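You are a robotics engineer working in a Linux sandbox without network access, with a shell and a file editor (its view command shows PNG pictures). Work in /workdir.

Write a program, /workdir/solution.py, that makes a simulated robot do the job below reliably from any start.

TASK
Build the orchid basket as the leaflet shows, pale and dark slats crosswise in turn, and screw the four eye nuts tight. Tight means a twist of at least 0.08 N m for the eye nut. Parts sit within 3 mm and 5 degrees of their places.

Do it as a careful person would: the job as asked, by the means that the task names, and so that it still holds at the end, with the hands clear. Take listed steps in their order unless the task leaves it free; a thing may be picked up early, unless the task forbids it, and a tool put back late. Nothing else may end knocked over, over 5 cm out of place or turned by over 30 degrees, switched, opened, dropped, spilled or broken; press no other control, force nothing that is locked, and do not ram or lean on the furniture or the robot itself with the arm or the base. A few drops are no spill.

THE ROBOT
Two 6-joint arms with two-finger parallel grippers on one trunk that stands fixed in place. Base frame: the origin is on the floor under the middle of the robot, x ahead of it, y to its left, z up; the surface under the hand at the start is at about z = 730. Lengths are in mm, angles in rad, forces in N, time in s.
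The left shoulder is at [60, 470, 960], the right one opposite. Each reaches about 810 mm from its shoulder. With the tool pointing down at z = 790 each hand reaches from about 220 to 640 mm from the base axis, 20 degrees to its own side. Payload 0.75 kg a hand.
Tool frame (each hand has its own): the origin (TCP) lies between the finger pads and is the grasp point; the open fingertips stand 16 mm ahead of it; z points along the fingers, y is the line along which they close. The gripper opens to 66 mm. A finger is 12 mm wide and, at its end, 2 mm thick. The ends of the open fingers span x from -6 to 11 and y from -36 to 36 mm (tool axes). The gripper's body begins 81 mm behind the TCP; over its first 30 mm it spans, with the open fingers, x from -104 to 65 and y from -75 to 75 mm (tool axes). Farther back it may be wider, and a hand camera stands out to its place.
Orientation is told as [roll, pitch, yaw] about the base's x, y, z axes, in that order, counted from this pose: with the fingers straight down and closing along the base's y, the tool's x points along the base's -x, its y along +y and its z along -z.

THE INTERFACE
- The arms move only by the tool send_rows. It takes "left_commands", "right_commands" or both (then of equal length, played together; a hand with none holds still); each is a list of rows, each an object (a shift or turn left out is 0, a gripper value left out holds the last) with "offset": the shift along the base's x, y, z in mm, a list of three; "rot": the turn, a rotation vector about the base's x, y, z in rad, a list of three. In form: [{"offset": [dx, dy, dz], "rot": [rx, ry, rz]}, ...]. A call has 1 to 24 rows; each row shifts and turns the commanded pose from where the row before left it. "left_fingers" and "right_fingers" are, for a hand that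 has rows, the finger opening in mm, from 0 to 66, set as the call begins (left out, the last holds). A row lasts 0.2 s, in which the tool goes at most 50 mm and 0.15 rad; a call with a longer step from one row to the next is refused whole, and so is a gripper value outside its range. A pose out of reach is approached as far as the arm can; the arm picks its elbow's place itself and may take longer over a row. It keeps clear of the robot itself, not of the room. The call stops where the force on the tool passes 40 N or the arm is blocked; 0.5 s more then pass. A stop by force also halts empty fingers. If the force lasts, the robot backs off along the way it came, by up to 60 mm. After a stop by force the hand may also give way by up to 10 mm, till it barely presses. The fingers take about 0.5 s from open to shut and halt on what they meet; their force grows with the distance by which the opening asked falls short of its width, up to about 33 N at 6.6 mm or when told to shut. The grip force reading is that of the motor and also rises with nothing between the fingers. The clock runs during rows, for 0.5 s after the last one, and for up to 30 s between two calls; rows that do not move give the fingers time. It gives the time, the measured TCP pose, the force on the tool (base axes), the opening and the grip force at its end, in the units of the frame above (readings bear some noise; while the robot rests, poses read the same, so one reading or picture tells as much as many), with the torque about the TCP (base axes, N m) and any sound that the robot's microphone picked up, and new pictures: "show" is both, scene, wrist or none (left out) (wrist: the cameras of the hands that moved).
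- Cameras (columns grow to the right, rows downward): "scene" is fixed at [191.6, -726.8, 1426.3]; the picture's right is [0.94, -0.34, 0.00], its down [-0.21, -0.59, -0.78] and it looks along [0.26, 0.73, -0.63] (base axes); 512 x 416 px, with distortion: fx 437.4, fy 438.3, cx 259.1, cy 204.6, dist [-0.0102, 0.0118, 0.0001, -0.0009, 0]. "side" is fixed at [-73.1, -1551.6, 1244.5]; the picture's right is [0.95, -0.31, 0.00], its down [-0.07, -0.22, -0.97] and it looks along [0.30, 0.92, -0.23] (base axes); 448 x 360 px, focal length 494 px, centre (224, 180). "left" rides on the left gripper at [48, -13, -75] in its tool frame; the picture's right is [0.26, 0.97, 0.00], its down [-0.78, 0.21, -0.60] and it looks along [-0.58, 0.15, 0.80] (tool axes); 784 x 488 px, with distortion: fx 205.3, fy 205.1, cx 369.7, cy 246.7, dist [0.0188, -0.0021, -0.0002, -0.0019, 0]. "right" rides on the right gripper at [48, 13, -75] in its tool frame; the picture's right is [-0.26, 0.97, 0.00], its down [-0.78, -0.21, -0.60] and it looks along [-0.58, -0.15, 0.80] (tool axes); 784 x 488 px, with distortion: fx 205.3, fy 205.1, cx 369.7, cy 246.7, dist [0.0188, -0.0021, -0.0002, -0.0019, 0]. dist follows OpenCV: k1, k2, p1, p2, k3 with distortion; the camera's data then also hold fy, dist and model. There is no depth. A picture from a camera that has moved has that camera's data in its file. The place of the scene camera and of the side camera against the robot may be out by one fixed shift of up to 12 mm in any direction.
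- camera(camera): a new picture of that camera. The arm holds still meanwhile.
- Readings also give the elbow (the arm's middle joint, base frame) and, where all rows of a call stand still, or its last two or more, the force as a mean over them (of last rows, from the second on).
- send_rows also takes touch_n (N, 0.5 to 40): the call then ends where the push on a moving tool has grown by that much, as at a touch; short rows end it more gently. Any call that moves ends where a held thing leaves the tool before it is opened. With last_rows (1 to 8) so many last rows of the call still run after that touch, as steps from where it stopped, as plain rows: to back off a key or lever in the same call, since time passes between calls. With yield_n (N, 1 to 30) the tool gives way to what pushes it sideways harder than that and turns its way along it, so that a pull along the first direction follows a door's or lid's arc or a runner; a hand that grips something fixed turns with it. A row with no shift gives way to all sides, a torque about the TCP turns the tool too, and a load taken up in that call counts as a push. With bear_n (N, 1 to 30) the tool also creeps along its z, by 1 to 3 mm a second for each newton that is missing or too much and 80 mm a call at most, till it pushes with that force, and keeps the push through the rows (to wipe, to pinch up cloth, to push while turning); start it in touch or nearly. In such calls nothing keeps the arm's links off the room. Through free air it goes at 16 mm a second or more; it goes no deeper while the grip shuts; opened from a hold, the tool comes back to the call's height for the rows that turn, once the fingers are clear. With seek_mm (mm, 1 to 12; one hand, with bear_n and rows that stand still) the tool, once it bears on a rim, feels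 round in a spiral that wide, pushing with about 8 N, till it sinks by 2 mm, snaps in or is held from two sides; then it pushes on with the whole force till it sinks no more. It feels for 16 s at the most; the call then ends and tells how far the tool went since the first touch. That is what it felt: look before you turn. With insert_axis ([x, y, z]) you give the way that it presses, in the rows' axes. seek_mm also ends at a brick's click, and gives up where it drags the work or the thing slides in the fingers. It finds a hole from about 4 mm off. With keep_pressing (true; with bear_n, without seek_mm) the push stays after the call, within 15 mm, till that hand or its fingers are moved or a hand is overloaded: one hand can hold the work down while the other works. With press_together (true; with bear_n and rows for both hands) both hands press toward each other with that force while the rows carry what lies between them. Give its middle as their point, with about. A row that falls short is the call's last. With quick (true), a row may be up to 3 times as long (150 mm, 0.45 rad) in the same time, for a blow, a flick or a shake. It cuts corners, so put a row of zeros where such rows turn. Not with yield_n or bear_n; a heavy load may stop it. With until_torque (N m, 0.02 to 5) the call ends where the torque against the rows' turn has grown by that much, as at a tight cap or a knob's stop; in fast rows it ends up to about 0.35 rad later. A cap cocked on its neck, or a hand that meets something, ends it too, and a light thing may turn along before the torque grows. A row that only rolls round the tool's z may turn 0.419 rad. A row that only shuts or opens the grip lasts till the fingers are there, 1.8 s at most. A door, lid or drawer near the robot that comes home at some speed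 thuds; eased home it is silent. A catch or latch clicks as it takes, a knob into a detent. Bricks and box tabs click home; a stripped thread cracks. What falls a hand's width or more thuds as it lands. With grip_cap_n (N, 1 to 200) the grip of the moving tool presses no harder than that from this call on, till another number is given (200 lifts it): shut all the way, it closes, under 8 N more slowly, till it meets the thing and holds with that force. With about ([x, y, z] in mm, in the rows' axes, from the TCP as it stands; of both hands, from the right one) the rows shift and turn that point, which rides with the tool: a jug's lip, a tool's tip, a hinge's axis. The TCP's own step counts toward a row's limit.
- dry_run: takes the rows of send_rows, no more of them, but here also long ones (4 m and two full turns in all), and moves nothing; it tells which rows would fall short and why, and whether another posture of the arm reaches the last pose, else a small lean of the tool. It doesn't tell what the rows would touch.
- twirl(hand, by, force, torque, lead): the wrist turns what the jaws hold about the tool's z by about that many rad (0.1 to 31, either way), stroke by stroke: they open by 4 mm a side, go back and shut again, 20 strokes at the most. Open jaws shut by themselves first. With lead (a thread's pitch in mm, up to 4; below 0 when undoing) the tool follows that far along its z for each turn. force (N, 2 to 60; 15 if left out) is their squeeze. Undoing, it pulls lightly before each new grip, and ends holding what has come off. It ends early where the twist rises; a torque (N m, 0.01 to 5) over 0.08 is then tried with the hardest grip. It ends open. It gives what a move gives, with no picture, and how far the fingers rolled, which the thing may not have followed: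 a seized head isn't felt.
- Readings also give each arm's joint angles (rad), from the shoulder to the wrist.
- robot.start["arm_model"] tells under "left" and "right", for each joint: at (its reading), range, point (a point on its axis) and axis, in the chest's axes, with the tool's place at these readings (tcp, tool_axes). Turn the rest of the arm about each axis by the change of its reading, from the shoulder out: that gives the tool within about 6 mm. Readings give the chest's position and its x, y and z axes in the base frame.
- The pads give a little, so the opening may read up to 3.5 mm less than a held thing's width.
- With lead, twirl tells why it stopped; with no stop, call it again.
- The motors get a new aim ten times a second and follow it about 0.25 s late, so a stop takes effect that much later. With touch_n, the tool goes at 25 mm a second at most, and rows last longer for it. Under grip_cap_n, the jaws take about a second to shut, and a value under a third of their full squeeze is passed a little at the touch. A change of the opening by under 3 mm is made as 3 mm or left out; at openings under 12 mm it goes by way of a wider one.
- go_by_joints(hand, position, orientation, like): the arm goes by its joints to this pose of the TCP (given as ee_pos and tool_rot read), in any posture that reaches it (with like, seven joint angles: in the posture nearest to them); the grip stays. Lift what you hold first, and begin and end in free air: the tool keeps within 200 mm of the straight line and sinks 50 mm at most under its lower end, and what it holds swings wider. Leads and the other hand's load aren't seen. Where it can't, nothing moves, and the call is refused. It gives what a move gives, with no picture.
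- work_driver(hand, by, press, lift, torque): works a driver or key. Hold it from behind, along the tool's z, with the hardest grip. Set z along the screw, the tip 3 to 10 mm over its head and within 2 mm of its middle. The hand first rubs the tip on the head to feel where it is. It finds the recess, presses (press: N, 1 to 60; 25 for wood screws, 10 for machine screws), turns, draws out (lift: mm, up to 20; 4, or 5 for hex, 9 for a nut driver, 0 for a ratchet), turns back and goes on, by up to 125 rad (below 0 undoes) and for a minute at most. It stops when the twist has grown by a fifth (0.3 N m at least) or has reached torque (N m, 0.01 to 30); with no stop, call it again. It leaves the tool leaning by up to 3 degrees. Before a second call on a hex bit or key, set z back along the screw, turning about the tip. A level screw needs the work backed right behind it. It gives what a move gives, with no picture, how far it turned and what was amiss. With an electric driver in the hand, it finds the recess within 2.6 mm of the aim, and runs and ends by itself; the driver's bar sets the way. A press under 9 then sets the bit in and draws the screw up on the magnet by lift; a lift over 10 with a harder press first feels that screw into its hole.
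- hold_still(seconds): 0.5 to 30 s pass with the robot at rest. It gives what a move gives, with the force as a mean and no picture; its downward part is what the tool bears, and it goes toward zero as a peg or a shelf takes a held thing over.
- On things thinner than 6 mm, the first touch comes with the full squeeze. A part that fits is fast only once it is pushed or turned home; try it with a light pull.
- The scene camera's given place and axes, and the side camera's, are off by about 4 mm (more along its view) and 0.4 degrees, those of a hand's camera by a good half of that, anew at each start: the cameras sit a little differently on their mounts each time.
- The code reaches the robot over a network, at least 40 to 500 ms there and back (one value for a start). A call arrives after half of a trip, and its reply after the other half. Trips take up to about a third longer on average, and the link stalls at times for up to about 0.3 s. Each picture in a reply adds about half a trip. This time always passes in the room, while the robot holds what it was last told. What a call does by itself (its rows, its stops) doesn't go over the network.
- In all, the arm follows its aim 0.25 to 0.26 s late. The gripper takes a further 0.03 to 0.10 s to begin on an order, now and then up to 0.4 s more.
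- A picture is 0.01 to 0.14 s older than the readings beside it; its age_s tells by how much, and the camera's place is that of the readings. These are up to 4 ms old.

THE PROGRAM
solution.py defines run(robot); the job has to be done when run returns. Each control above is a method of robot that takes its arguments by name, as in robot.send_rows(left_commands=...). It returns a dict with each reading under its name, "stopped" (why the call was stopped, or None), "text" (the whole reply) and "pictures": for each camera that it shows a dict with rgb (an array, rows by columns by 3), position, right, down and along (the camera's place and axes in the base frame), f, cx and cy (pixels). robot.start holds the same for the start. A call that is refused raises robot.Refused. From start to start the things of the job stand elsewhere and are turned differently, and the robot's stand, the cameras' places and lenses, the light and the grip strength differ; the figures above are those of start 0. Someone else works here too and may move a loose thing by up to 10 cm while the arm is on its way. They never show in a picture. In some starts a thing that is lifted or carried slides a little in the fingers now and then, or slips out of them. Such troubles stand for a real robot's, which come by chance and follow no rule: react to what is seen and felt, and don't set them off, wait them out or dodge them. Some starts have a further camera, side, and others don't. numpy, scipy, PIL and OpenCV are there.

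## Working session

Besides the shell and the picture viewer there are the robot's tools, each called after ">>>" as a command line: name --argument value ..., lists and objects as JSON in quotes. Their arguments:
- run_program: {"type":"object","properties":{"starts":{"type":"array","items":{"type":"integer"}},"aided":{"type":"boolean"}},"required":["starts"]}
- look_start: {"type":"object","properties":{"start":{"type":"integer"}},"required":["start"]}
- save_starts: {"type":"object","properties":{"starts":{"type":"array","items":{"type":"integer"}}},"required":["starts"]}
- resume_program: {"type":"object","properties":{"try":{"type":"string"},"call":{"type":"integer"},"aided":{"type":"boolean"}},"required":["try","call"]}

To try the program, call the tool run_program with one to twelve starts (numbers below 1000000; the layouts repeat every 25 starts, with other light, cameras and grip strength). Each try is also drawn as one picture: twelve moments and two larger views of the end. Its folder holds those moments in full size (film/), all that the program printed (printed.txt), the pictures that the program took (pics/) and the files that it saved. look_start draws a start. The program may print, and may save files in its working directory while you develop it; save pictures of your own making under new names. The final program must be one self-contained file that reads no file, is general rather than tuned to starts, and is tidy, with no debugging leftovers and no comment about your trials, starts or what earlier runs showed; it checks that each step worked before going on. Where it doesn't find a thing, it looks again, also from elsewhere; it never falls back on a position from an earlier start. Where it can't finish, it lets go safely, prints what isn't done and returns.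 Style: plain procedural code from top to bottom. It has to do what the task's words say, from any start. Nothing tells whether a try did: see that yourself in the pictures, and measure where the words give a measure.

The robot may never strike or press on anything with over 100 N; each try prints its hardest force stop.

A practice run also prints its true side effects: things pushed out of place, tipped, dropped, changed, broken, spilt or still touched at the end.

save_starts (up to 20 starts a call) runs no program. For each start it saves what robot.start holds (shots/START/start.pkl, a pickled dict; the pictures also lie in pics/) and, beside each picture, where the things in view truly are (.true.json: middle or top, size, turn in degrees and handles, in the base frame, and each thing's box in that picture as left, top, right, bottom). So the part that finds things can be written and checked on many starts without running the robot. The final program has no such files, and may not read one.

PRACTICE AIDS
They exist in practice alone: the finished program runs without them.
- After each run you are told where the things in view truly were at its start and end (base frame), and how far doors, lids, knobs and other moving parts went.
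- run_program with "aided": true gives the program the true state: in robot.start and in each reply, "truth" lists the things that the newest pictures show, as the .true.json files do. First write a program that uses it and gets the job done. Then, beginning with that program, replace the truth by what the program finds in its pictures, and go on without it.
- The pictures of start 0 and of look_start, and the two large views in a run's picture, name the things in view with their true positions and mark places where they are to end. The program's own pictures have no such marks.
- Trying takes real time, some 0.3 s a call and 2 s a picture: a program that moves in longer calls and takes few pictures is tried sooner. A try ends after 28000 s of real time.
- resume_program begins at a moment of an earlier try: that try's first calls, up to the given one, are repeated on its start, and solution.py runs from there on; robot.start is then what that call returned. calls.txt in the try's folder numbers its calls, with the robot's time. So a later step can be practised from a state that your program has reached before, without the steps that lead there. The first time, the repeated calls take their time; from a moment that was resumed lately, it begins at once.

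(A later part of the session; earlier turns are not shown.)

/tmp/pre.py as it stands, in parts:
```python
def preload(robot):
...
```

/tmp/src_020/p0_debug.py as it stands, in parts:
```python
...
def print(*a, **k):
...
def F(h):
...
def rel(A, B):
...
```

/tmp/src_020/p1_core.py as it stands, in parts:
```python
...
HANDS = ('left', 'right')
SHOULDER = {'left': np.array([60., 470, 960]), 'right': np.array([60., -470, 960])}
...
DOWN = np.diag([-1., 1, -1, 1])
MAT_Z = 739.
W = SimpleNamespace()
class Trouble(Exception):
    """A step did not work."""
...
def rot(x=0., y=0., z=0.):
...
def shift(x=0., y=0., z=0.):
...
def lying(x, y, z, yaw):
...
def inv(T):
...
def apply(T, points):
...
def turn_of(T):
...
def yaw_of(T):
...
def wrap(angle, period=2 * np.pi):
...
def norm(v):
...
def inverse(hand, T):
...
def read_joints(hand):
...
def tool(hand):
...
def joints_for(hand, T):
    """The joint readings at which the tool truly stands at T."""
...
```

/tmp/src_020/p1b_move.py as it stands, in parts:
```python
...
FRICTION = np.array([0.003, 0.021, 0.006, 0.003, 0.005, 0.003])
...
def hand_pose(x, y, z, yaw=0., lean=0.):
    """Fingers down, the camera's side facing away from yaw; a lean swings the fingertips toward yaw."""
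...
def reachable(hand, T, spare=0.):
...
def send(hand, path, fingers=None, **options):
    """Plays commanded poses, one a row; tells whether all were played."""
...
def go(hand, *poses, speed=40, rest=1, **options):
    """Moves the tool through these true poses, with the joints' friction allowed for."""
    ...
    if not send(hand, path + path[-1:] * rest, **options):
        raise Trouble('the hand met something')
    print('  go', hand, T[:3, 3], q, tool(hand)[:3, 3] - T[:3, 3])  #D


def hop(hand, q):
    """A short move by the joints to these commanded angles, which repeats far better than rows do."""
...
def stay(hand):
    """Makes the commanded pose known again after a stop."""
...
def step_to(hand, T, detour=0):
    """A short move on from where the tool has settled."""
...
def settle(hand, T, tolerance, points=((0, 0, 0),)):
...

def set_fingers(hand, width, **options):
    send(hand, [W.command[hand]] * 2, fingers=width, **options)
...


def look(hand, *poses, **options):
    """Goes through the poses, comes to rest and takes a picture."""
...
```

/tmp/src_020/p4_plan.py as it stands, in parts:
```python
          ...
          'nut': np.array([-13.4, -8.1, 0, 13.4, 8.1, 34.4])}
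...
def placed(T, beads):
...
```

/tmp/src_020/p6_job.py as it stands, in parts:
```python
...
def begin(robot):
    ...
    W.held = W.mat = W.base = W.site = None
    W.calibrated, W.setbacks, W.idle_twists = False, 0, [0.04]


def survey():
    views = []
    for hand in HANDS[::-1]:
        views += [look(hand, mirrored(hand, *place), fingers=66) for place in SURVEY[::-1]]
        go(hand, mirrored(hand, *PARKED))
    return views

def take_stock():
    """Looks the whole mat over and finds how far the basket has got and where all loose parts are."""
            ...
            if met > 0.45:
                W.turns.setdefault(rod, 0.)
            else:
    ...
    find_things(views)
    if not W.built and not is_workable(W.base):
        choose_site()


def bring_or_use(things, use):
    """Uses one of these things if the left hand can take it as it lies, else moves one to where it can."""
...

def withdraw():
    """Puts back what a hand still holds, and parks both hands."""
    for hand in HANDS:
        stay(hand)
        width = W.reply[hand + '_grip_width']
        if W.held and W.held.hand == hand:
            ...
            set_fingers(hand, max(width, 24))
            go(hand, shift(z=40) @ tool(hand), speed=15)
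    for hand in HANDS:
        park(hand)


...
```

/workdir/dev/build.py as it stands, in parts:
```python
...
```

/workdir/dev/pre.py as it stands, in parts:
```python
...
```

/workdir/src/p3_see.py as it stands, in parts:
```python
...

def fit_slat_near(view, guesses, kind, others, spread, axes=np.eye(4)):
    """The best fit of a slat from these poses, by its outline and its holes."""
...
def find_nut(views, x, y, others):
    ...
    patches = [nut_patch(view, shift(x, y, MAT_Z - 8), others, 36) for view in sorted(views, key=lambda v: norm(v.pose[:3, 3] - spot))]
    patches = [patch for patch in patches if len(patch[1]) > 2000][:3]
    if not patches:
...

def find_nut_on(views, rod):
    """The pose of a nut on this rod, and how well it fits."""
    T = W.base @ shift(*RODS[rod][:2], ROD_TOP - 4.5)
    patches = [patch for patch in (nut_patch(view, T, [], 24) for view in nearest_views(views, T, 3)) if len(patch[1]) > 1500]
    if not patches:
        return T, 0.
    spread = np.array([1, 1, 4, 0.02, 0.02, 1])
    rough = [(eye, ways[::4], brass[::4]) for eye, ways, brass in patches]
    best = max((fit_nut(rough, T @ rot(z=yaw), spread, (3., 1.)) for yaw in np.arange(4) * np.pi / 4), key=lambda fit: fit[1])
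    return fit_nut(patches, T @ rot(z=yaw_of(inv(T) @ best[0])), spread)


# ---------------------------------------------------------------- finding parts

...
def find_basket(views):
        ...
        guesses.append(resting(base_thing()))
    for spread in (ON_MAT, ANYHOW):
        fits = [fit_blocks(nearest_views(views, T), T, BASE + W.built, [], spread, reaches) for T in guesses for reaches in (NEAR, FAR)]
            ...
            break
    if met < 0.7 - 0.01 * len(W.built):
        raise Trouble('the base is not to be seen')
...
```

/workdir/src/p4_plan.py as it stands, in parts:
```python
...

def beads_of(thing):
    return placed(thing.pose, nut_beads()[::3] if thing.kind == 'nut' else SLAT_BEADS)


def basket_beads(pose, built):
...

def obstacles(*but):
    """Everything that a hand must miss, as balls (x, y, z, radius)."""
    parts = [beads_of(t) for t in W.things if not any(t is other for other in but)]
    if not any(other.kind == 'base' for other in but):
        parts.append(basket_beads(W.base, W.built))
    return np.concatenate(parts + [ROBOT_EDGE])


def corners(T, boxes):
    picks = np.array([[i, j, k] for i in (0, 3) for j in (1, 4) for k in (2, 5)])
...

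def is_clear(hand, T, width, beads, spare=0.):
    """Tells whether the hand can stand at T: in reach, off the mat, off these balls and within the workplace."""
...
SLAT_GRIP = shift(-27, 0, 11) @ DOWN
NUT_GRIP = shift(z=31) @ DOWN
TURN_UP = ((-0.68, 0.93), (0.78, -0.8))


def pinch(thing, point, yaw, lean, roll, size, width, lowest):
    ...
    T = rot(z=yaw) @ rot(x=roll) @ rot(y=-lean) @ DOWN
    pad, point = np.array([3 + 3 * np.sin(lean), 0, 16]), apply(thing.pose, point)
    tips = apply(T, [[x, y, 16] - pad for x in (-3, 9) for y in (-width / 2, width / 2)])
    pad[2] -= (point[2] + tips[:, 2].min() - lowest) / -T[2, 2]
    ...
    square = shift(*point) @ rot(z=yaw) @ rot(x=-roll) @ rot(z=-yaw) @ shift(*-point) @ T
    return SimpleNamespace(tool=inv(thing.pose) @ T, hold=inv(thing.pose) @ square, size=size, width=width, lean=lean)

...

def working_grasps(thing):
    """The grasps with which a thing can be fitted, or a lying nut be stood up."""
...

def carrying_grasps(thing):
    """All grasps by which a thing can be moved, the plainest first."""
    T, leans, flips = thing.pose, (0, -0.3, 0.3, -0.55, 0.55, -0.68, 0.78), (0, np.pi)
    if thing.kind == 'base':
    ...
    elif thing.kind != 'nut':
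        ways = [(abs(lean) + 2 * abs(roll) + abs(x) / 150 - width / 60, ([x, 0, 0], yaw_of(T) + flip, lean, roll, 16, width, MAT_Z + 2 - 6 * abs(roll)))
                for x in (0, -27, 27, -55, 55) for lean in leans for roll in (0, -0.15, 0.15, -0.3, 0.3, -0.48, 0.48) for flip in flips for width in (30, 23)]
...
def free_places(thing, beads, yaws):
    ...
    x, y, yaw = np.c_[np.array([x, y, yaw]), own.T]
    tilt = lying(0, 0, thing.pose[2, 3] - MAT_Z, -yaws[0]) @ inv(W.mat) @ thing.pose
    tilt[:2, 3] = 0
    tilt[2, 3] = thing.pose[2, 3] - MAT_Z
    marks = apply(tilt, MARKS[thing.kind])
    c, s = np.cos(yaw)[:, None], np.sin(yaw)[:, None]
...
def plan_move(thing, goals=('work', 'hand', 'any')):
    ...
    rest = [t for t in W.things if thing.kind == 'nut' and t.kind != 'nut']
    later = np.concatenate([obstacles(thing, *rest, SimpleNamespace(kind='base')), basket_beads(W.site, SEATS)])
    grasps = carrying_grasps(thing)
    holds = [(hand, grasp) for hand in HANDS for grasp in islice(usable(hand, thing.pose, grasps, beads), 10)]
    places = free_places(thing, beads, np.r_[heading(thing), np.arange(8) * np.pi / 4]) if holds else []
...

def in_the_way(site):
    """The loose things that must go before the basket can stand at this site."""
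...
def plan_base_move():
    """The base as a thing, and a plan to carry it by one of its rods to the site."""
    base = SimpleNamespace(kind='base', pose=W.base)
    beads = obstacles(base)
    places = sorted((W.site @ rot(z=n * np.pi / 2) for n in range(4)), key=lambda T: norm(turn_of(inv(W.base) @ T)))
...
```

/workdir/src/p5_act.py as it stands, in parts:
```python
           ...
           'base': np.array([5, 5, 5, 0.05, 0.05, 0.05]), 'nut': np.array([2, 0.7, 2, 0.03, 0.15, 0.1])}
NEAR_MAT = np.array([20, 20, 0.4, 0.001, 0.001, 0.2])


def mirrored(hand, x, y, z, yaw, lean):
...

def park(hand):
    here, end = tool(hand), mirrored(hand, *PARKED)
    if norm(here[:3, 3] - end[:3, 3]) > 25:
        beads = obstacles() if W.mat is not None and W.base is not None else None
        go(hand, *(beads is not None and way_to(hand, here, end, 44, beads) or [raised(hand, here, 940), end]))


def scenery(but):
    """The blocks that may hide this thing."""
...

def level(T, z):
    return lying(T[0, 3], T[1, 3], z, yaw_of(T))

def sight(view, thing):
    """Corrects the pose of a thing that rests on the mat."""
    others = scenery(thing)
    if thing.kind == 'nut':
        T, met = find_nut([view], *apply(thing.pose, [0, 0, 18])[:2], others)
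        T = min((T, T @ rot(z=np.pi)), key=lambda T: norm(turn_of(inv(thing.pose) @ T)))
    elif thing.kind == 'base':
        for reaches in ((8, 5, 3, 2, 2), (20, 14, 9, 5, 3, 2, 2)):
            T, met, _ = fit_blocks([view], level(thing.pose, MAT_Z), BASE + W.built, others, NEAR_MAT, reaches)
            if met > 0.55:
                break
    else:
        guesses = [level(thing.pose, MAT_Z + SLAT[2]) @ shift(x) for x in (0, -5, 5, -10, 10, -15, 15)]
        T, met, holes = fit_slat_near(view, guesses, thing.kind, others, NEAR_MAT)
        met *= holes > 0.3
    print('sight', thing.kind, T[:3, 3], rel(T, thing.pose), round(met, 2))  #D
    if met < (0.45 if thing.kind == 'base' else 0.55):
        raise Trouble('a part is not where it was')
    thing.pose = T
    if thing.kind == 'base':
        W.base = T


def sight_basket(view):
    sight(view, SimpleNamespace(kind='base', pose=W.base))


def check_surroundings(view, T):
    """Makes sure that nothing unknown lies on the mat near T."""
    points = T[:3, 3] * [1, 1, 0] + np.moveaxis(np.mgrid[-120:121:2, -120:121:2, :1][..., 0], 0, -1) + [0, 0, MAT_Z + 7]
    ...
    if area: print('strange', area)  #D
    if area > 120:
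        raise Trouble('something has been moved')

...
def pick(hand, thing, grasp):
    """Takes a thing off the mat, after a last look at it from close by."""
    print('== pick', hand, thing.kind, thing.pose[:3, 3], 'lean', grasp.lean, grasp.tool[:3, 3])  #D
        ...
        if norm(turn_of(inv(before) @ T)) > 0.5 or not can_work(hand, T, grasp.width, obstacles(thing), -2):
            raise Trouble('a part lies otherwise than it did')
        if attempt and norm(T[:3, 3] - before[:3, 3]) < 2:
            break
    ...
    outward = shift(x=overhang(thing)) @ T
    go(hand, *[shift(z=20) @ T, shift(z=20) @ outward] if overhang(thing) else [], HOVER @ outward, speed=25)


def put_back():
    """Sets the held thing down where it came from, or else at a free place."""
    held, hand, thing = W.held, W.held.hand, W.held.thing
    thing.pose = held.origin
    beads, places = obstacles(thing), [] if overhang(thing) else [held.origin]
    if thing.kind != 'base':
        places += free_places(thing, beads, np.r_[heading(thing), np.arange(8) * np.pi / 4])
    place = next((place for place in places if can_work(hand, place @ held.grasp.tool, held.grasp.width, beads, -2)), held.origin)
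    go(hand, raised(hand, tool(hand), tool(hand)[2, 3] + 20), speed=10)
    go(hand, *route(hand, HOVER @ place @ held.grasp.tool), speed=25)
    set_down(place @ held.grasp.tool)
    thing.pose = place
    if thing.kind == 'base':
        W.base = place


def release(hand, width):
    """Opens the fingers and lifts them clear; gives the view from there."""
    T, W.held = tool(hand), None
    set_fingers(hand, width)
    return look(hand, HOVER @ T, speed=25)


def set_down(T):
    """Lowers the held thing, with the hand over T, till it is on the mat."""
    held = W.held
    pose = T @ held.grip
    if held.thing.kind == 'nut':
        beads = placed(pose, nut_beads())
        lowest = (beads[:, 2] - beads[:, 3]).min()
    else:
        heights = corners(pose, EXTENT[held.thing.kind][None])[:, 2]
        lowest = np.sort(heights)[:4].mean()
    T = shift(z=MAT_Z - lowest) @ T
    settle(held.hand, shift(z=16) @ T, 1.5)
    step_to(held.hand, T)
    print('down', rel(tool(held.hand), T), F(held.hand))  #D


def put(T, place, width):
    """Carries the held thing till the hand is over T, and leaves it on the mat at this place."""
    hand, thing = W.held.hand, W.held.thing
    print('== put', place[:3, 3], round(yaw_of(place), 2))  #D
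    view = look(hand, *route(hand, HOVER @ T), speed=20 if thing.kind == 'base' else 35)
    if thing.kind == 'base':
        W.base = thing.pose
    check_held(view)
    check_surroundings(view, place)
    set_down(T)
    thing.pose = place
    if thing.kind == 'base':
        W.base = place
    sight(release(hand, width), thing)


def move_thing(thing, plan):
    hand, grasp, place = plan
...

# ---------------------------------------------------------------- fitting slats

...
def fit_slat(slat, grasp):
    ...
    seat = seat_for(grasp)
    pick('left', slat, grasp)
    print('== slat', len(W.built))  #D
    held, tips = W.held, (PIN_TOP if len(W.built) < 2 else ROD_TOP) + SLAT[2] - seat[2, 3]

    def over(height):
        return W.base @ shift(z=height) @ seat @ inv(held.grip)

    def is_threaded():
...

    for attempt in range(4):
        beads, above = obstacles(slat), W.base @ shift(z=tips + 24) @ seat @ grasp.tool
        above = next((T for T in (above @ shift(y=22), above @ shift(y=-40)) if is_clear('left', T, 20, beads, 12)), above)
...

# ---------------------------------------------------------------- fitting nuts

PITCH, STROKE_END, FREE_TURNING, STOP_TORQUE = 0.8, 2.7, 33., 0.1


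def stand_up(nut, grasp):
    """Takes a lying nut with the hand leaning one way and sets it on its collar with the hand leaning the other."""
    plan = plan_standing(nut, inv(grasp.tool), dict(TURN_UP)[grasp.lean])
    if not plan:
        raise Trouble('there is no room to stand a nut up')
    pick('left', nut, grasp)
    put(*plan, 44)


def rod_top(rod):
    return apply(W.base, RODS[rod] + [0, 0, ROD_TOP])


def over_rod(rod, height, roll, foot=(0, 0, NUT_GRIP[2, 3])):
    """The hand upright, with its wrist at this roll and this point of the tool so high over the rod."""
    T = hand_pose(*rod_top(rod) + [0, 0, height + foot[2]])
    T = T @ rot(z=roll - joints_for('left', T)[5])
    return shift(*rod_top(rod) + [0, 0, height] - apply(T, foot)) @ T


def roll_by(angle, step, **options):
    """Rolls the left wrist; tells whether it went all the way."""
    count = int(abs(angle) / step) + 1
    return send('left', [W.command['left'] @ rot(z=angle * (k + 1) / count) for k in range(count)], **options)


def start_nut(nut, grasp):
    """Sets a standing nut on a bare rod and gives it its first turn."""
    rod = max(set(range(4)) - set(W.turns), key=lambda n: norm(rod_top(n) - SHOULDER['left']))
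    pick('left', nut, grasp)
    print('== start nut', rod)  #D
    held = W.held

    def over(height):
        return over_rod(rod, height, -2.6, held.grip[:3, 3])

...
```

```bash
cd /workdir && grep -h " turn \|nut on\|== tighten\|STOP\|sight base" runs/020_start44/log.txt | awk '/== tighten/{n++} n==2' | sed 's/array//g' | cut -c1-150 | tail -62
```

```text
sight base [370.01 206.77 739.02] [ 0.82  0.96  0.05  0.26  0.73 11.95] 0.67
nut on 1 [-0.41 -0.1  -4.  ] [-0.  0.  1.] 0.02 0.88 turned 30.4
 turn 33.55 z -7.43 (([ 5.3, -1.5,  6.2]), ([0.11, 0.16, 0.03]), 5.3, 33.0) True
 turn 33.9 z -7.35 (([-4. ,  3. ,  3.3]), ([-0.32, -0.3 ,  0.08]), 5.3, 33.1) True
 turn 34.25 z -7.45 (([-4.9,  2.5,  4. ]), ([-0.22, -0.17,  0.01]), 5.3, 32.2) True
 turn 34.59 z -7.55 (([-2.6,  3.7,  4. ]), ([-0.4 , -0.29,  0.1 ]), 5.3, 32.8) True
 turn 34.94 z -7.55 (([-0.4,  2.7,  4.9]), ([-0.23,  0.09,  0.07]), 5.3, 33.6) True
 turn 35.3 z -7.55 (([-4.5,  3.7,  3.1]), ([-0.3 , -0.23,  0.05]), 5.3, 33.4) True
 turn 35.65 z -7.65 (([1.6, 0.6, 8.6]), ([0.08, 0.28, 0.02]), 5.3, 33.0) True
 turn 35.99 z -7.76 (([ 4.5, -0.7,  8.6]), ([0.07, 0.35, 0.09]), 5.3, 32.9) True
 turn 36.34 z -7.76 (([2.5, 0.4, 9.6]), ([0.07, 0.37, 0.08]), 5.3, 33.0) True
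 turn 36.69 z -7.76 (([-4.2,  3. ,  2.2]), ([-0.17, -0.3 ,  0.04]), 5.3, 33.0) True
sight base [370.01 205.22 738.94] [ 1.54  0.14 -0.09 -0.11  0.17 -8.42] 0.68
nut on 1 [-0.37 -0.14 -4.62] [-0.    0.01  1.  ] -0.0 0.89 turned 36.7
 turn 37.03 z -7.87 (([-3.7,  2.9,  4.2]), ([-0.23, -0.38,  0.05]), 5.3, 33.2) True
 turn 37.38 z -7.87 (([-4. ,  2.8,  3.5]), ([-0.29, -0.31,  0.03]), 5.3, 32.7) True
 turn 37.73 z -7.99 (([0. , 0.8, 4.7]), ([0.01, 0.19, 0.07]), 5.3, 33.3) True
 turn 38.08 z -7.98 (([ 3.1,  0.4, 10.8]), ([-0.02,  0.39,  0.09]), 5.3, 33.0) True
 turn 38.42 z -7.99 (([-1.9,  2.5,  2.8]), ([-0.19, -0.01,  0.07]), 5.3, 33.1) True
 turn 38.77 z -7.99 (([-0.2,  1.6,  3.8]), ([-0.19,  0.06,  0.1 ]), 5.3, 33.4) True
 turn 39.12 z -8.08 (([-0.3,  1.9,  2. ]), ([-0.14,  0.05,  0.05]), 5.3, 33.1) True
 turn 39.47 z -8.08 (([-0.9,  3.2,  3.8]), ([-0.09,  0.  ,  0.04]), 5.3, 33.1) True
 turn 39.82 z -8.37 (([ 3.8, -0.6,  7.5]), ([-0.08,  0.2 ,  0.09]), 5.3, 33.0) True
 turn 39.89 z -8.46 (([-2.8,  1.4,  3.8]), ([-0.11, -0.45,  0.02]), 5.3, 33.2) True
sight base [369.01 196.95 739.31] [  8.33  -0.2    0.36  -0.22  -2.7  -75.27] 0.7
nut on 1 [-0.65 -0.18 -5.38] [ 0.   -0.01  1.  ] -2.99 0.89 turned 39.9
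 turn 40.23 z -8.36 (([1. , 1.2, 7.8]), ([0.02, 0.08, 0.06]), 5.3, 32.8) True
 turn 40.58 z -8.37 (([0.3, 2.1, 7.7]), ([-0.03,  0.13,  0.1 ]), 5.3, 33.5) True
 turn 40.93 z -8.34 (([1.3, 1.8, 6.6]), ([0.06, 0.25, 0.07]), 5.3, 32.9) True
 turn 41.28 z -8.46 (([-1.4,  2.6,  4. ]), ([-0.26, -0.12,  0.07]), 5.3, 33.4) True
 turn 41.62 z -8.46 (([-1.5,  3.7,  3.3]), ([-0.22, -0.01,  0.03]), 5.3, 32.5) True
 turn 41.98 z -8.56 (([ 7.2, -2.1,  9.9]), ([0.  , 0.3 , 0.04]), 5.3, 32.8) True
 turn 42.33 z -8.46 (([0.9, 0.1, 3.9]), ([0.1 , 0.1 , 0.05]), 5.3, 33.1) True
 turn 42.68 z -8.55 (([3.3, 0. , 7.1]), ([0.06, 0.28, 0.07]), 5.3, 33.0) True
 turn 43.02 z -8.66 (([-0.6,  2.3,  3.3]), ([-0.17, -0.1 ,  0.07]), 5.3, 32.9) True
 turn 43.27 z -8.76 (([-4.4,  2.6,  2.1]), ([-0.16, -0.22,  0.03]), 5.3, 33.0) True
sight base [368.87 197.08 739.08] [-0.1  -0.16 -0.22 -0.31  2.26  5.97] 0.62
nut on 1 [-0.57 -0.14 -5.17] [-0. -0.  1.] 0.07 0.88 turned 43.3
 turn 43.62 z -8.57 (([ 3.6, -1.6,  6.9]), ([0.08, 0.07, 0.07]), 5.3, 32.7) True
 turn 43.96 z -8.67 (([ 4.2, -0.8,  7.3]), ([0.03, 0.19, 0.09]), 5.3, 32.9) True
 turn 44.31 z -8.67 (([-0.9,  1.4,  4.8]), ([-0.05, -0.01,  0.09]), 5.3, 32.6) True
 turn 44.66 z -8.78 (([0.7, 0.8, 3.9]), ([-0.03,  0.18,  0.09]), 5.3, 33.1) True
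 turn 45.01 z -8.87 (([ 3.8, -0.7,  6.1]), ([0.  , 0.19, 0.08]), 5.3, 33.3) True
 turn 45.36 z -8.87 (([ 5.3, -1.7,  7.1]), ([0.07, 0.24, 0.08]), 5.3, 33.1) True
 turn 45.71 z -9.06 (([ 9.1, -3.3, 11.5]), ([0.09, 0.33, 0.06]), 5.3, 33.0) True
 turn 46.05 z -8.98 (([-3.9,  3. ,  2.3]), ([-0.26, -0.34,  0.06]), 5.3, 33.2) True
 turn 46.41 z -9.07 (([ 5.3, -2.7,  8.1]), ([0.05, 0.33, 0.16]), 5.3, 33.3) True
 turn 46.57 z -9.07 (([ 4.3, -0.9,  8. ]), ([0.1 , 0.27, 0.13]), 5.3, 33.1) True
sight base [368.42 196.85 738.99] [ 0.3  -0.41 -0.09  0.39 -0.16  2.26] 0.65
nut on 1 [-0.41 -0.33 -5.52] [-0.01  0.01  1.  ] 3.12 0.88 turned 46.6
STOP 951 stopped in row 7 (left hand): the torque grew by the amount asked; the commanded pose is now the measured one
 turn 46.84 z -8.18 (([-2.5,  1.8, -0.7]), ([-0.18, -0.23, -0.03]), 5.3, 32.8) False
 turn 46.97 z -8.18 (([-4.4,  1.3, -0.9]), ([ 0.  , -0.36,  0.13]), 5.6, 33.3) True
 turn 47.32 z -8.26 (([-3.1,  0.7, -1.6]), ([ 0.08, -0.29,  0.16]), 5.6, 33.3) True
 turn 47.68 z -8.06 (([-10.3,   4.7,  -4. ]), ([-0.14, -0.52,  0.14]), 5.6, 33.6) True
 turn 48.03 z -7.05 (([-10.7,   4.7,  -4.4]), ([-0.08, -0.43,  0.15]), 5.6, 32.8) True
 turn 48.39 z -7.21 (([-12.4,   5.3,  -4.3]), ([-0.2 , -0.48,  0.14]), 5.6, 32.8) True
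 turn 48.73 z -7.23 (([-11.8,   5.6,  -3.3]), ([-0.34, -0.3 ,  0.22]), 5.6, 33.1) True
 turn 48.88 z -7.35 (([-9.2,  4.8, -3.5]), ([-0.15, -0.46,  0.16]), 5.6, 33.7) True
 turn 49.23 z -6.69 (([-7.1,  3.7, -1. ]), ([-0.04, -0.26,  0.17]), 5.6, 32.4) True
 turn 49.37 z -6.7 (([-7.9,  3.4, -2.1]), ([-0.12, -0.21,  0.18]), 5.6, 33.0) True
sight base [353.65 190.71 738.98] [  8.48 -13.56  -0.01  -1.23   1.69  61.19] 0.14
```

```bash
cd /workdir && python3 - <<'E'
def rep(a,b):
    global s
    assert s.count(a)==1,(s.count(a),a)
    s=s.replace(a,b)
def cut(a,b,new):
    global s
    i=s.index(a); j=s.index(b,i) if b else len(s)
    s=s[:i]+new+s[j:]
# ---- move
p='src/p1b_move.py'; s=open(p).read()
cut("def set_fingers(","def look(",'''def set_fingers(hand, width):
    for _ in range(2):
        if send(hand, [W.command[hand]] * 2, fingers=width):
            return
        stay(hand)
    raise Trouble('the fingers are held up')


''')
rep("        raise Trouble('the hand met something')\n    print('  go'","        raise Trouble('a move was stopped')\n    print('  go'")
rep("        raise Trouble('the hand met something')\n","        raise Trouble('a move was stopped')\n")
open(p,'w').write(s)
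# ---- see
p='src/p3_see.py'; s=open(p).read()
rep('''def fit_slat_near(''','''def fit_basket_around(views, T, pivot, others, spread):
    """The best fit of the basket from poses around T, shifted and turned about the pivot."""
    guesses = [shift(*pivot) @ lying(x, y, 0, turn) @ shift(*-pivot) @ T
               for x, y, turn in product((0, -14, 14), (0, -14, 14), (0, -0.12, 0.12))]
    return max((fit_blocks(views, guess, BASE + W.built, others, spread) for guess in guesses), key=lambda fit: fit[1])


def fit_slat_near(''')
cut("    for spread in (ON_MAT, ANYHOW):","    if met < 0.7 - 0.01",'''    met = 0
    for spread in (ON_MAT, ANYHOW)[:1 if W.built else 2]:
        if guesses and met < 0.8:
            T = max((fit_blocks(nearest_views(views, T), T, BASE + W.built, [], spread, FAR) for T in guesses), key=lambda fit: fit[1])[0]
            T, met, _ = fit_basket_around(nearest_views(views, T), T, T[:3, 3], [], spread)
            print('basket', T[:3, 3], T[2, :3], met)  #D
''')
cut("def find_nut_on(","# ---------------------------------------------------------------- finding parts",'''def find_nut_on(views, rod):
    """The pose of a nut on this rod, and how well it fits."""
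    T = W.base @ shift(*RODS[rod][:2], ROD_TOP - 4.5)
    patches = [patch for patch in (nut_patch(view, T, [], 24) for view in nearest_views(views, T, 3)) if len(patch[1]) > 1000]
    if not patches:
        return T, 0.
    spread = np.array([1, 1, 4, 0.02, 0.02, 1])
    rough = [(eye, ways[::4], brass[::4]) for eye, ways, brass in patches]
    best = max((fit_nut(rough, T @ rot(z=yaw), spread, (3., 1.)) for yaw in np.arange(4) * np.pi / 4), key=lambda fit: fit[1])
    return fit_nut(patches, T @ rot(z=yaw_of(inv(T) @ best[0])), spread)


''')
rep("if len(patch[1]) > 2000][:3]","if len(patch[1]) > 1400][:3]")
open(p,'w').write(s)
# ---- plan
p='src/p4_plan.py'; s=open(p).read()
rep('''def beads_of(thing):
    return placed''','''def beads_of(thing):
    if thing.kind == 'base':
        return basket_beads(thing.pose, W.built)
    return placed''')
cut("def obstacles(","def corners(",'''def obstacles(*but):
    """Everything that a hand must miss, as balls (x, y, z, radius)."""
    parts = [t for t in W.things if not any(t is other for other in but)]
    if not any(other.kind == 'base' for other in but):
        parts.append(base_thing())
    return np.concatenate([beads_of(t) for t in parts] + [ROBOT_EDGE])


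''')
rep('''def is_clear(''','''def is_covered(thing):
    """Tells whether another part rests on this one."""
    return any(gap_to(shift(z=12) @ thing.pose, EXTENT[thing.kind][None], beads_of(t)) < -3
               for t in W.things + [base_thing()] if is_propped(t) and t.pose[2, 3] > thing.pose[2, 3] - 6 * (t.kind == 'base'))


def is_clear(''')
rep("NUT_GRIP = shift(z=31) @ DOWN\n","COLLAR_GRIP = shift(z=18) @ DOWN\n")
rep("TURN_UP = ((-0.68, 0.93), (0.78, -0.8))\n","TURN_UP = ((-0.68, 0.93), (0.78, -0.8))\nTIP_OVER = 0.92\n")
rep("    pad, point = np.array([3 + 3 * np.sin(lean), 0, 16]), apply(thing.pose, point)\n","    pose = resting(thing)\n    pad, point = np.array([3 + 3 * np.sin(lean), 0, 16]), apply(pose, point)\n")
rep("tool=inv(thing.pose) @ T, hold=inv(thing.pose) @ square","tool=inv(pose) @ T, hold=inv(pose) @ square")
cut("def working_grasps(","def carrying_grasps(",'''def needs_turning(thing):
    """Tells whether a nut is yet to be stood up, or a slat to be tipped off its side."""
    return not standing(thing.pose) if thing.kind == 'nut' else on_side(thing.pose)


def working_grasps(thing):
    """The grasps with which a thing can be fitted, or be turned the right way up."""
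    flips = (0, np.pi)
    if thing.kind == 'nut' and needs_turning(thing):
        yaw = np.arctan2(thing.pose[1, 2], thing.pose[0, 2])
        return [pinch(thing, [0, 0, RING_CENTRE], yaw + np.pi * (lean > 0), lean, 0, 26.8, 40, MAT_Z - 0.5) for lean, _ in TURN_UP]
    if thing.kind == 'nut':
        return [grip_at(rot(z=flip) @ COLLAR_GRIP, 2 * COLLAR_RADIUS, 32) for flip in flips]
    if needs_turning(thing):
        return [pinch(thing, [0, 0, 0], yaw_of(thing.pose) + flip, 0, 0, 14, 26, MAT_Z + 9) for flip in flips]
    return [grip_at(rot(z=flip) @ shift(x=along) @ SLAT_GRIP, 16, width) for width in (30, 24) for along in (0, -8, 6) for flip in flips]


''')
rep("T, leans, flips = thing.pose, (0,","T, leans, flips = resting(thing), (0,")
rep('''        ways = [(abs(lean) + 2 * abs(roll) + abs(x) / 150 - width / 60, ([x, 0, 0], yaw_of(T) + flip, lean, roll, 16, width, MAT_Z + 2 - 6 * abs(roll)))''',
'''        size = 2 * SLAT[2 if on_side(T) else 1]
        ways = [(abs(lean) + 2 * abs(roll) + abs(x) / 150 - width / 60, ([x, 0, 0], yaw_of(T) + flip, lean, roll, size, width, MAT_Z + 2 - 6 * abs(roll)))''')
rep('''    tilt = lying(0, 0, thing.pose[2, 3] - MAT_Z, -yaws[0]) @ inv(W.mat) @ thing.pose
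    tilt[:2, 3] = 0
    tilt[2, 3] = thing.pose[2, 3] - MAT_Z
''','''    tilt = rot(z=-yaws[0]) @ inv(W.mat) @ resting(thing)
    tilt[:2, 3] = 0
''')
rep("holds = [(hand, grasp) for hand in HANDS for grasp in islice(usable(hand, thing.pose, grasps, beads), 10)]","holds = [(hand, grasp) for hand in HANDS if not is_covered(thing) for grasp in islice(usable(hand, thing.pose, grasps, beads), 10)]")
rep('''def in_the_way(site):''','''def plan_tipping(slat, grasp):
    """Where the left hand, rolled over, can set a slat that it holds so on one edge, for it to fall on its face."""
    beads = obstacles(slat)
    for place, side in product(free_places(slat, beads, np.r_[heading(slat), np.arange(8) * np.pi / 4]), (1, -1)):
        flat = SimpleNamespace(kind=slat.kind, pose=lying(*place[:2, 3], MAT_Z + SLAT[2], yaw_of(place)))
        T = shift(z=SLAT[1] * (np.cos(TIP_OVER) - 1) + SLAT[2] * np.sin(TIP_OVER) - 1) @ place @ rot(x=side * TIP_OVER) @ grasp.hold
        if (reachable('left', T, 12) and can_work('left', T, grasp.width, beads, 4) and is_clear('left', T @ shift(z=-25), grasp.width, beads, 4)
                and next(usable('left', flat.pose, working_grasps(flat)[:2], beads, 6), None)):
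            return T, flat.pose
    return None


def in_the_way(site):''')
rep("    base = SimpleNamespace(kind='base', pose=W.base)\n","    base = base_thing()\n")
rep("later = np.concatenate([obstacles(thing, *rest, SimpleNamespace(kind='base')),","later = np.concatenate([obstacles(thing, *rest, base_thing()),")
open(p,'w').write(s)
# ---- act
p='src/p5_act.py'; s=open(p).read()
rep("NEAR_MAT = np.array([20, 20, 0.4, 0.001, 0.001, 0.2])\n","NEAR_MAT = np.array([20, 20, 0.4, 0.001, 0.001, 0.2])\nPROPPED = np.array([20, 20, 1, 0.015, 0.015, 0.2])\n")
cut("def park(hand):","def scenery(",'''def park(hand):
    here, end = tool(hand), mirrored(hand, *PARKED)
    if norm(here[:3, 3] - end[:3, 3]) > 25:
        way = None if W.base is None else way_to(hand, here, end, 44, obstacles())
        go(hand, *way or [raised(hand, here, 940), end])


''')
cut("def level(T, z):","def check_surroundings(",'''def sight(view, thing):
    """Corrects the pose of a thing that lies about."""
    others = scenery(thing)
    start, spread = (thing.pose, PROPPED) if is_propped(thing) else (resting(thing), NEAR_MAT)
    if thing.kind == 'nut':
        T, met = find_nut([view], *apply(start, [0, 0, 18])[:2], others)
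        T = min((T, T @ rot(z=np.pi)), key=lambda T: norm(turn_of(inv(start) @ T)))
    elif thing.kind == 'base':
        T, met, _ = fit_blocks([view], start, BASE + W.built, others, spread)
        if met < 0.58 or norm(T[:2, 3] - start[:2, 3]) > 4:
            print('wide', round(met, 2), rel(T, start))  #D
            T, met, _ = fit_basket_around([view], start, tool(view.hand)[:3, 3], others, spread)
    else:
        guesses = [start @ shift(x) for x in (0, -5, 5, -10, 10, -15, 15)]
        T, met, holes = fit_slat_near(view, guesses, thing.kind, others, spread)
        met *= holes > 0.3 or on_side(start)
    print('sight', thing.kind, T[:3, 3], rel(T, thing.pose), round(met, 2))  #D
    if met < (0.45 if thing.kind == 'base' else 0.55):
        raise Trouble('a part is not where it was')
    set_pose(thing, T)


def set_pose(thing, T):
    thing.pose = T
    if thing.kind == 'base':
        W.base = T


''')
rep("    if area > 120:\n","    if area > 120 and W.setbacks < 2:\n")
s=s.replace("sight_basket(view)","sight(view, base_thing())")
rep('''    """Takes a thing off the mat, after a last look at it from close by."""''','''    """Takes a thing up after a last look at it from close by; tells whether this grasp still suited it."""''')
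rep("            raise Trouble('a part lies otherwise than it did')\n","            print('REPLAN')  #D\n            go(hand, shift(z=30) @ tool(hand), speed=20)\n            return False\n")
rep("HOVER @ outward, speed=25)\n","HOVER @ outward, speed=25)\n    return True\n")
cut("def put_back():","def release(",'''def put_back():
    """Sets the held thing down where it came from, or else at a free place."""
    held, hand, thing = W.held, W.held.hand, W.held.thing
    thing.pose = held.origin
    beads, places = obstacles(thing), [] if overhang(thing) or is_propped(thing) else [held.origin]
    if thing.kind != 'base':
        places += free_places(thing, beads, np.r_[heading(thing), np.arange(8) * np.pi / 4])
    place = next((place for place in places if can_work(hand, place @ held.grasp.hold, held.grasp.width, beads, -2)), held.origin)
    go(hand, raised(hand, tool(hand), tool(hand)[2, 3] + 20), speed=10)
    go(hand, *route(hand, HOVER @ place @ held.grasp.hold), speed=25)
    set_down(place @ held.grasp.hold)
    set_pose(thing, place)


''')
cut("def release(","# ---------------------------------------------------------------- fitting slats",'''def release(hand, width):
    """Opens the fingers, draws them out from under a slat that leans on one, and lifts them; gives the view from there."""
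    T, W.held = tool(hand), None
    set_fingers(hand, width)
    if abs(T[2, 1]) > 0.6:
        T = T @ shift(z=-25)
        go(hand, T, speed=10)
    return look(hand, HOVER @ T, speed=25)


def set_down(T):
    """Lowers the held thing, with the hand over T, till it is on the mat however it has slid."""
    held = W.held
    if held.thing.kind == 'nut':
        beads = placed(T @ held.grip, nut_beads())
        T = shift(z=MAT_Z - (beads[:, 2] - beads[:, 3]).min()) @ T
    else:
        T = shift(z=(T @ inv(held.grasp.hold))[2, 3] - (T @ held.grip)[2, 3]) @ T
    settle(held.hand, shift(z=16) @ T, 1.5)
    step_to(held.hand, T)
    print('down', rel(tool(held.hand), T), F(held.hand))  #D


def put(T, place, width):
    """Carries the held thing till the hand is over T, and leaves it on the mat at this place."""
    hand, thing = W.held.hand, W.held.thing
    print('== put', place[:3, 3], round(yaw_of(place), 2))  #D
    view = look(hand, *route(hand, HOVER @ T), speed=20 if thing.kind == 'base' else 35)
    set_pose(thing, thing.pose)
    check_held(view)
    check_surroundings(view, place)
    set_down(T)
    set_pose(thing, place)
    sight(release(hand, width), thing)


def move_thing(thing, plan):
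    hand, grasp, place = plan
    if pick(hand, thing, grasp):
        put(place @ grasp.hold, place, grasp.width)


def turn_up(thing, grasp):
    """Stands a lying nut on its collar, with the hand leaning the other way, or tips a slat off its side."""
    plan = plan_standing(thing, inv(grasp.tool), dict(TURN_UP)[grasp.lean]) if thing.kind == 'nut' else plan_tipping(thing, grasp)
    if not plan:
        raise Trouble('there is no room to turn a part the right way up')
    if pick('left', thing, grasp):
        put(*plan, 44 if thing.kind == 'nut' else 20)


''')
rep("    pick('left', slat, grasp)\n","    if not pick('left', slat, grasp):\n        return\n")
rep('''    def over(height):
        return W.base @ shift(z=height) @ seat @ inv(held.grip)
''','''    def over(height):
        return W.base @ shift(z=height) @ seat @ shift(x=aside) @ inv(held.grip)
''')
rep('''    for attempt in range(4):
        beads, above''','''    for aside in (0, 1, -1, 0):
        beads, above''')
cut("# ---------------------------------------------------------------- fitting nuts",None,'''# ---------------------------------------------------------------- fitting nuts

FIRST_ROLL, LAST_ROLL, FORK, FREE_TURNING, TIGHT = -2.6, 2.7, 10., 43., 0.15


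def rod_top(rod):
    return apply(W.base, RODS[rod] + [0, 0, ROD_TOP])


def over_rod(rod, height, roll, point=(0, 0, 0)):
    """The hand upright, with its wrist at this roll and this point of the tool so high over the rod."""
    T = hand_pose(*rod_top(rod) + [0, 0, height + point[2]])
    T = T @ rot(z=roll - joints_for('left', T)[5])
    return shift(*rod_top(rod) + [0, 0, height] - apply(T, point)) @ T


def roll_to(roll, step, **options):
    """Rolls the left wrist to this angle; tells whether it went all the way."""
    angle = roll - read_joints('left')[5]
    count = int(abs(angle) / step) + 1
    if send('left', [W.command['left'] @ rot(z=angle * (k + 1) / count) for k in range(count)], **options):
        return True
    stay('left')
    return False


def has_caught(rod):
    """Tells by a light pull whether the thread has caught the held nut, so that the basket comes along."""
    def rod_in_tool():
        T = fit_blocks([look('left')], W.base, BASE + W.built, [], LIFTED)[0]
        return apply(inv(tool('left')) @ T, RODS[rod] + [0, 0, ROD_TOP])

    before, pressed, T = rod_in_tool(), inverse('left', W.command['left']), tool('left')
    hop('left', pressed + joints_for('left', shift(z=PULL) @ T) - joints_for('left', T) + [0, -2 * FRICTION[1] * 0, 0, 0, 0, 0])
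    drift = rod_in_tool() - before
    print('pull', tool('left')[:3, 3] - T[:3, 3], drift, F('left'))  #D
    hop('left', pressed)
    return drift[2] < 2.5


LIFTED, PULL = np.array([3, 3, 3, 0.03, 0.03, 0.03]), 10


def start_nut(nut, grasp):
    """Sets a standing nut on a bare rod and gives it its first turn."""
    rod = max(set(range(4)) - set(W.turns), key=lambda n: norm(rod_top(n) - SHOULDER['left']))
    if not pick('left', nut, grasp):
        return
    print('== start nut', rod)  #D
    held = W.held

    def over(height):
        return over_rod(rod, height, FIRST_ROLL, held.grip[:3, 3])

    def gap_in(view):
        check_held(view)
        sight(view, base_thing())
        print('nut gap', nut.pose[:3, 3] - rod_top(rod), nut.pose[:3, 2])  #D
        return nut.pose[:3, 3] - rod_top(rod)

    for attempt in range(4):
        gap_in(look('left', *route('left', over(25) @ shift(x=-12)), speed=35))
        if held.grip[2, 2] > -np.cos(0.08) or norm(held.grip[:3, 3] - inv(grasp.tool)[:3, 3]) > 4:
            raise Trouble('a nut has slid in the fingers')
        settle('left', over(12), 1.5, [held.grip[:3, 3]])
        settle('left', over(4), 0.4, [held.grip[:3, 3]])
        step_to('left', over(-3))
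        print('lag', tool('left')[2, 3] - over(-3)[2, 3], F('left')[0])  #D
        gap = gap_in(look('left'))
        if norm(gap[:2]) < 1.8 and gap[2] < 1 and roll_to(LAST_ROLL, 0.25) and has_caught(rod):
            break
        print('MISS nut')  #D
        go('left', shift(z=25) @ tool('left'), speed=10)
    else:
        raise Trouble('a nut does not go on')
    W.held, W.things, W.turns[rod] = None, [t for t in W.things if t is not nut], LAST_ROLL - FIRST_ROLL
    set_fingers('left', 40)
    go('left', over_rod(rod, 67, LAST_ROLL), speed=20)


def sight_nut_on(view, rod):
    """The wrist's roll, near its present one, at which the fingers are in line with the ring of the nut on this rod."""
    sight(view, base_thing())
    T, met = find_nut_on([view], rod)
    print('nut on', rod, T[:3, 3] - rod_top(rod), T[:3, 2], round(yaw_of(T), 2), round(met, 2), 'turned', round(W.turns[rod], 1))  #D
    if met < 0.55 or norm((T[:3, 3] - rod_top(rod))[:2]) > 3.5:
        raise Trouble('a nut is not on its rod')
    roll = read_joints('left')[5]
    return roll + wrap(joints_for('left', T @ COLLAR_GRIP)[5] - roll, np.pi)


def straddle(rod, view, height):
    """Brings the open fingers down on both sides of the ring."""
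    T = over_rod(rod, height, sight_nut_on(view, rod))
    gap = inv(T) @ tool('left')
    print('straddle', rel(tool('left'), T))  #D
    if norm(gap[:2, 3]) > 1.2 or abs(gap[2, 3]) > 2 or abs(yaw_of(gap)) > 0.15:
        settle('left', T, 0.7)


def run_down(rod, view):
    """Spins the nut down to near the slat, half a turn at a time, with the fingers as a loose fork around its ring."""
    while W.turns[rod] < FREE_TURNING:
        straddle(rod, view, 29)
        first, play = read_joints('left')[5], (FORK - 2 * RING_WIRE) / 15
        set_fingers('left', FORK)
        free = roll_to(min(first + FREE_TURNING - W.turns[rod] + play + 0.05, LAST_ROLL), 0.25, until_torque=0.12)
        turned = max(0, read_joints('left')[5] - first - play)
        W.turns[rod] = W.turns[rod] + turned if free else FREE_TURNING
        print(' turn', round(W.turns[rod], 2), F('left'), free)  #D
        set_fingers('left', 40)
        roll = read_joints('left')[5] - play
        roll_to(roll - np.pi * (roll > 0), 0.3)
        view = look('left')
    return view


def pull_tight(rod, view):
    """Turns the clamped nut in small steps till the twist has risen, or the basket turns along; tells whether it did."""
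    straddle(rod, view, 27)
    set_fingers('left', 0)
    if not is_gripping('left', 2 * RING_WIRE):
        print(F('left'))  #D
        raise Trouble('the fingers have missed a nut')
    T, yaw = tool('left'), yaw_of(W.base)
    hop('left', inverse('left', W.command['left']) + joints_for('left', shift(z=-PRESS) @ T) - joints_for('left', T))
    while read_joints('left')[5] < LAST_ROLL:
        before = read_joints('left')[5]
        roll_to(before + 0.15, 0.2)
        W.turns[rod] += read_joints('left')[5] - before
        twist = W.reply['left_torque'][2]
        sight(look('left'), base_thing())
        print(' step', round(W.turns[rod], 2), F('left'), 'yaw', round(wrap(yaw_of(W.base) - yaw), 3))  #D
        if twist > 0.06 + TIGHT or abs(wrap(yaw_of(W.base) - yaw)) > 0.04:
            return True
    return False


PRESS = 3


def tighten(rod):
    """Screws the nut on this rod down till it is tight."""
    print('== tighten', rod)  #D
    park('right')
    view = run_down(rod, look('left', *route('left', over_rod(rod, 67, LAST_ROLL - np.pi)), fingers=40))
    while not pull_tight(rod, view):
        if W.turns[rod] > 2.5 * FREE_TURNING:
            raise Trouble('a nut does not come tight')
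        set_fingers('left', 40)
        roll_to(read_joints('left')[5] - np.pi, 0.3)
        view = look('left')
    W.tight.append(rod)
    set_fingers('left', 40)
    sight_nut_on(look('left', over_rod(rod, 67, read_joints('left')[5]), speed=20), rod)
''')
open(p,'w').write(s)
# ---- job
p='src/p6_job.py'; s=open(p).read()
rep("    W.calibrated, W.setbacks, W.idle_twists = False, 0, [0.04]\n","    W.calibrated, W.setbacks = False, 0\n")
rep("W.turns.setdefault(rod, 0.)","W.turns.setdefault(rod, FREE_TURNING)")
rep("    if not W.built and not is_workable(W.base):\n        choose_site()\n","    if not is_sited():\n        choose_site()\n")
rep("def take_stock():",'''def is_sited():
    return bool(W.built) or is_workable(W.base) and not is_propped(base_thing())


def take_stock():''')
cut("def bring_or_use(","def withdraw(",'''def bring_or_use(kind, use):
    """Uses a thing of this kind if the left hand can take it as it lies, else moves one to where it can."""
    things = sorted((t for t in W.things if t.kind == kind), key=lambda t: (needs_turning(t), t.pose[1, 3]))
    if not things:
        raise Trouble('a part is missing')
    if kind != 'nut' and W.setbacks < 4:
        things = [t for t in things if not needs_turning(t)] or things
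    things = things[W.setbacks // 2 % len(things):] + things[:W.setbacks // 2 % len(things)]
    for thing in things:
        grasps = list(usable('left', thing.pose, working_grasps(thing), obstacles(thing), 2))
        if grasps and not is_propped(thing) and not is_covered(thing):
            grasp = min(grasps[:2], key=lambda grasp: abs(joints_for('left', thing.pose @ grasp.tool)[5]))
            return (turn_up if needs_turning(thing) else use)(thing, grasp)
    move = plan_any(things[::-1])
    if not move:
        raise Trouble('no part of the kind needed can be taken')
    move_thing(*move)


def clear_site():
    things, propped = in_the_way(W.site), is_propped(base_thing())
    move = plan_any(things) if things else plan_base_move()
    if not move:
        raise Trouble('the site cannot be cleared')
    move_thing(*move)
    if propped and not things:
        take_stock()


def next_step():
    if is_sited():
        W.site = W.base
    move = plan_any([t for t in W.things if is_propped(t)])
    if move:
        move_thing(*move)
        take_stock()
    elif not is_sited():
        clear_site()
    elif len(W.built) < len(SEATS):
        bring_or_use(SEATS[len(W.built)].kind, fit_slat)
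    elif len(W.turns) > len(W.tight):
        tighten(min(set(W.turns) - set(W.tight)))
    else:
        bring_or_use('nut', start_nut)


''')
rep('''def survey():
    views = []
''','''def survey():
    views = []
    for hand in HANDS:
        park(hand)
''')
rep('''            go(hand, shift(z=40) @ tool(hand), speed=15)
    for hand in HANDS:
        park(hand)
''','''            go(hand, shift(z=40) @ tool(hand), speed=15)
''')
rep('''    try:
        withdraw()
    except''','''    try:
        withdraw()
        for hand in HANDS:
            park(hand)
    except''')
open(p,'w').write(s)
E
python3 dev/build.py; cat dev/e8.py | head -40; grep -n "== pick left nut\|== start nut\|== tighten\|^\[v" runs/020_start44/log.txt | grep -B2 "start nut" | head -8
```

```text
1828 lines
def run(robot):
    preload(robot)
    W.turns, W.tight, W.setbacks, W.idle_twists, W.calibrated = {}, [], 0, [0.04], True
    try:
        r = robot.camera(camera='left'); print(r.keys(), r['text'][:300])
        next_step(); next_step()
        withdraw(); take_stock()
    except Trouble as t:
        print('TROUBLE', t)
890:[v147 call 604 t=997 cpu=53]
894:[v148 call 609 t=1001 cpu=54]
898:== start nut 3
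--
1062:[v167 call 795 t=1356 cpu=62]
1066:[v168 call 800 t=1360 cpu=63]
1070:== start nut 1
--
```

```bash
cd /workdir && python3 - <<'E'
def rep(a,b):
    global s
    assert s.count(a)==1,(s.count(a),a)
    s=s.replace(a,b)
def cut(a,b,new):
    global s
    i=s.index(a); j=s.index(b,i) if b else len(s)
    s=s[:i]+new+s[j:]
p='src/p5_act.py'; s=open(p).read()
cut("    before, pressed, T = rod_in_tool()","def start_nut(",'''    before, T = rod_in_tool(), tool('left')
    go('left', shift(z=9) @ T, speed=5, rest=2)
    drift, rise = rod_in_tool() - before, tool('left')[2, 3] - T[2, 3]
    print('pull', tool('left')[:3, 3] - T[:3, 3], drift, F('left'))  #D
    step_to('left', T)
    return drift[2] < max(2, 0.5 * rise)


''')
rep("FREE_TURNING, TIGHT = -2.6, 2.7, 10., 43., 0.15\n","FREE_TURNING, TIGHT = -2.6, 2.7, 10., 43., 0.15\nLIFTED = np.array([3, 3, 3, 0.03, 0.03, 0.03])\n")
rep("        settle('left', T, 0.7)\n","        settle('left', T, 0.7)\n    return T\n")
rep("    straddle(rod, view, 27)\n","    T = straddle(rod, view, 27)\n")
rep('''    T, yaw = tool('left'), yaw_of(W.base)
    hop('left', inverse('left', W.command['left']) + joints_for('left', shift(z=-PRESS) @ T) - joints_for('left', T))
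''','''    yaw = yaw_of(W.base)
    step_to('left', shift(z=-PRESS) @ T)
''')
open(p,'w').write(s)
E
cat > dev/e9.py <<'E'
def run(robot):
    global TIGHT, PRESS
    preload(robot)
    TIGHT = 0.5
    go('left', shift(z=30) @ tool('left'))
    for n in range(2):
        PRESS = (0, 4)[n]
        try:
            while len(W.tight) <= n: next_step()
        except Trouble as t:
            print('TROUBLE', t); break
E
python3 dev/pre.py 020_start44 147 > /tmp/pre.py && python3 dev/build.py /tmp/pre.py dev/e9.py
```

```text
1847 linescall 604
```

>>> resume_program --try "020_start44" --call 604

```text
start 44: the program ran to its end; ended at 1033 s after 31 calls; force stops 0; side effects: basket nut is still touched; picture: runs/021_start44/film.png
truly, at the start (base frame, mm): basket base middle [490.0, 30.0, 798.0], turned -90.0 degrees; pale slat middle [454.0, 152.0, 746.0], turned -7.0 degrees; pale slat middle [520.0, -203.0, 746.0], turned 0.0 degrees; pale slat middle [520.0, 351.0, 746.0], turned 0.0 degrees; pale slat middle [357.0, 30.0, 746.0], turned -90.0 degrees; dark slat middle [520.0, -115.0, 746.0], turned 0.0 degrees; dark slat middle [520.0, 307.0, 746.0], turned 0.0 degrees; pale slat middle [520.0, -159.0, 746.0], turned 0.0 degrees; pale slat middle [520.0, 395.0, 746.0], turned 0.0 degrees; dark slat middle [313.0, 30.0, 746.0], turned -90.0 degrees; dark slat middle [520.0, 263.0, 746.0], turned 0.0 degrees; pale slat middle [520.0, -291.0, 746.0], turned 0.0 degrees; pale slat middle [520.0, 439.0, 746.0], turned 0.0 degrees; dark slat middle [520.0, 219.0, 746.0], turned 0.0 degrees; dark slat middle [520.0, -379.0, 746.0], turned 0.0 degrees; pale slat middle [520.0, -247.0, 746.0], turned 0.0 degrees
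truly, at the end (base frame, mm): basket base middle [369.0, 219.0, 798.0], turned -91.0 degrees; pale slat middle [368.0, 147.0, 760.0], turned -1.0 degrees; pale slat middle [369.0, 291.0, 816.0], turned -1.0 degrees; pale slat middle [368.0, 195.0, 760.0], turned -1.0 degrees; pale slat middle [368.0, 244.0, 760.0], turned -1.0 degrees; dark slat middle [296.0, 220.0, 830.0], turned -91.0 degrees; dark slat middle [440.0, 218.0, 802.0], turned -91.0 degrees; pale slat middle [367.0, 148.0, 788.0], turned -1.0 degrees; pale slat middle [370.0, 291.0, 760.0], turned -1.0 degrees; dark slat middle [296.0, 221.0, 774.0], turned -91.0 degrees; dark slat middle [296.0, 221.0, 802.0], turned -91.0 degrees; pale slat middle [369.0, 291.0, 844.0], turned -1.0 degrees; pale slat middle [369.0, 291.0, 788.0], turned -1.0 degrees; dark slat middle [440.0, 218.0, 774.0], turned -91.0 degrees; dark slat middle [441.0, 217.0, 830.0], turned -91.0 degrees; pale slat middle [367.0, 147.0, 816.0], turned -1.0 degrees
```

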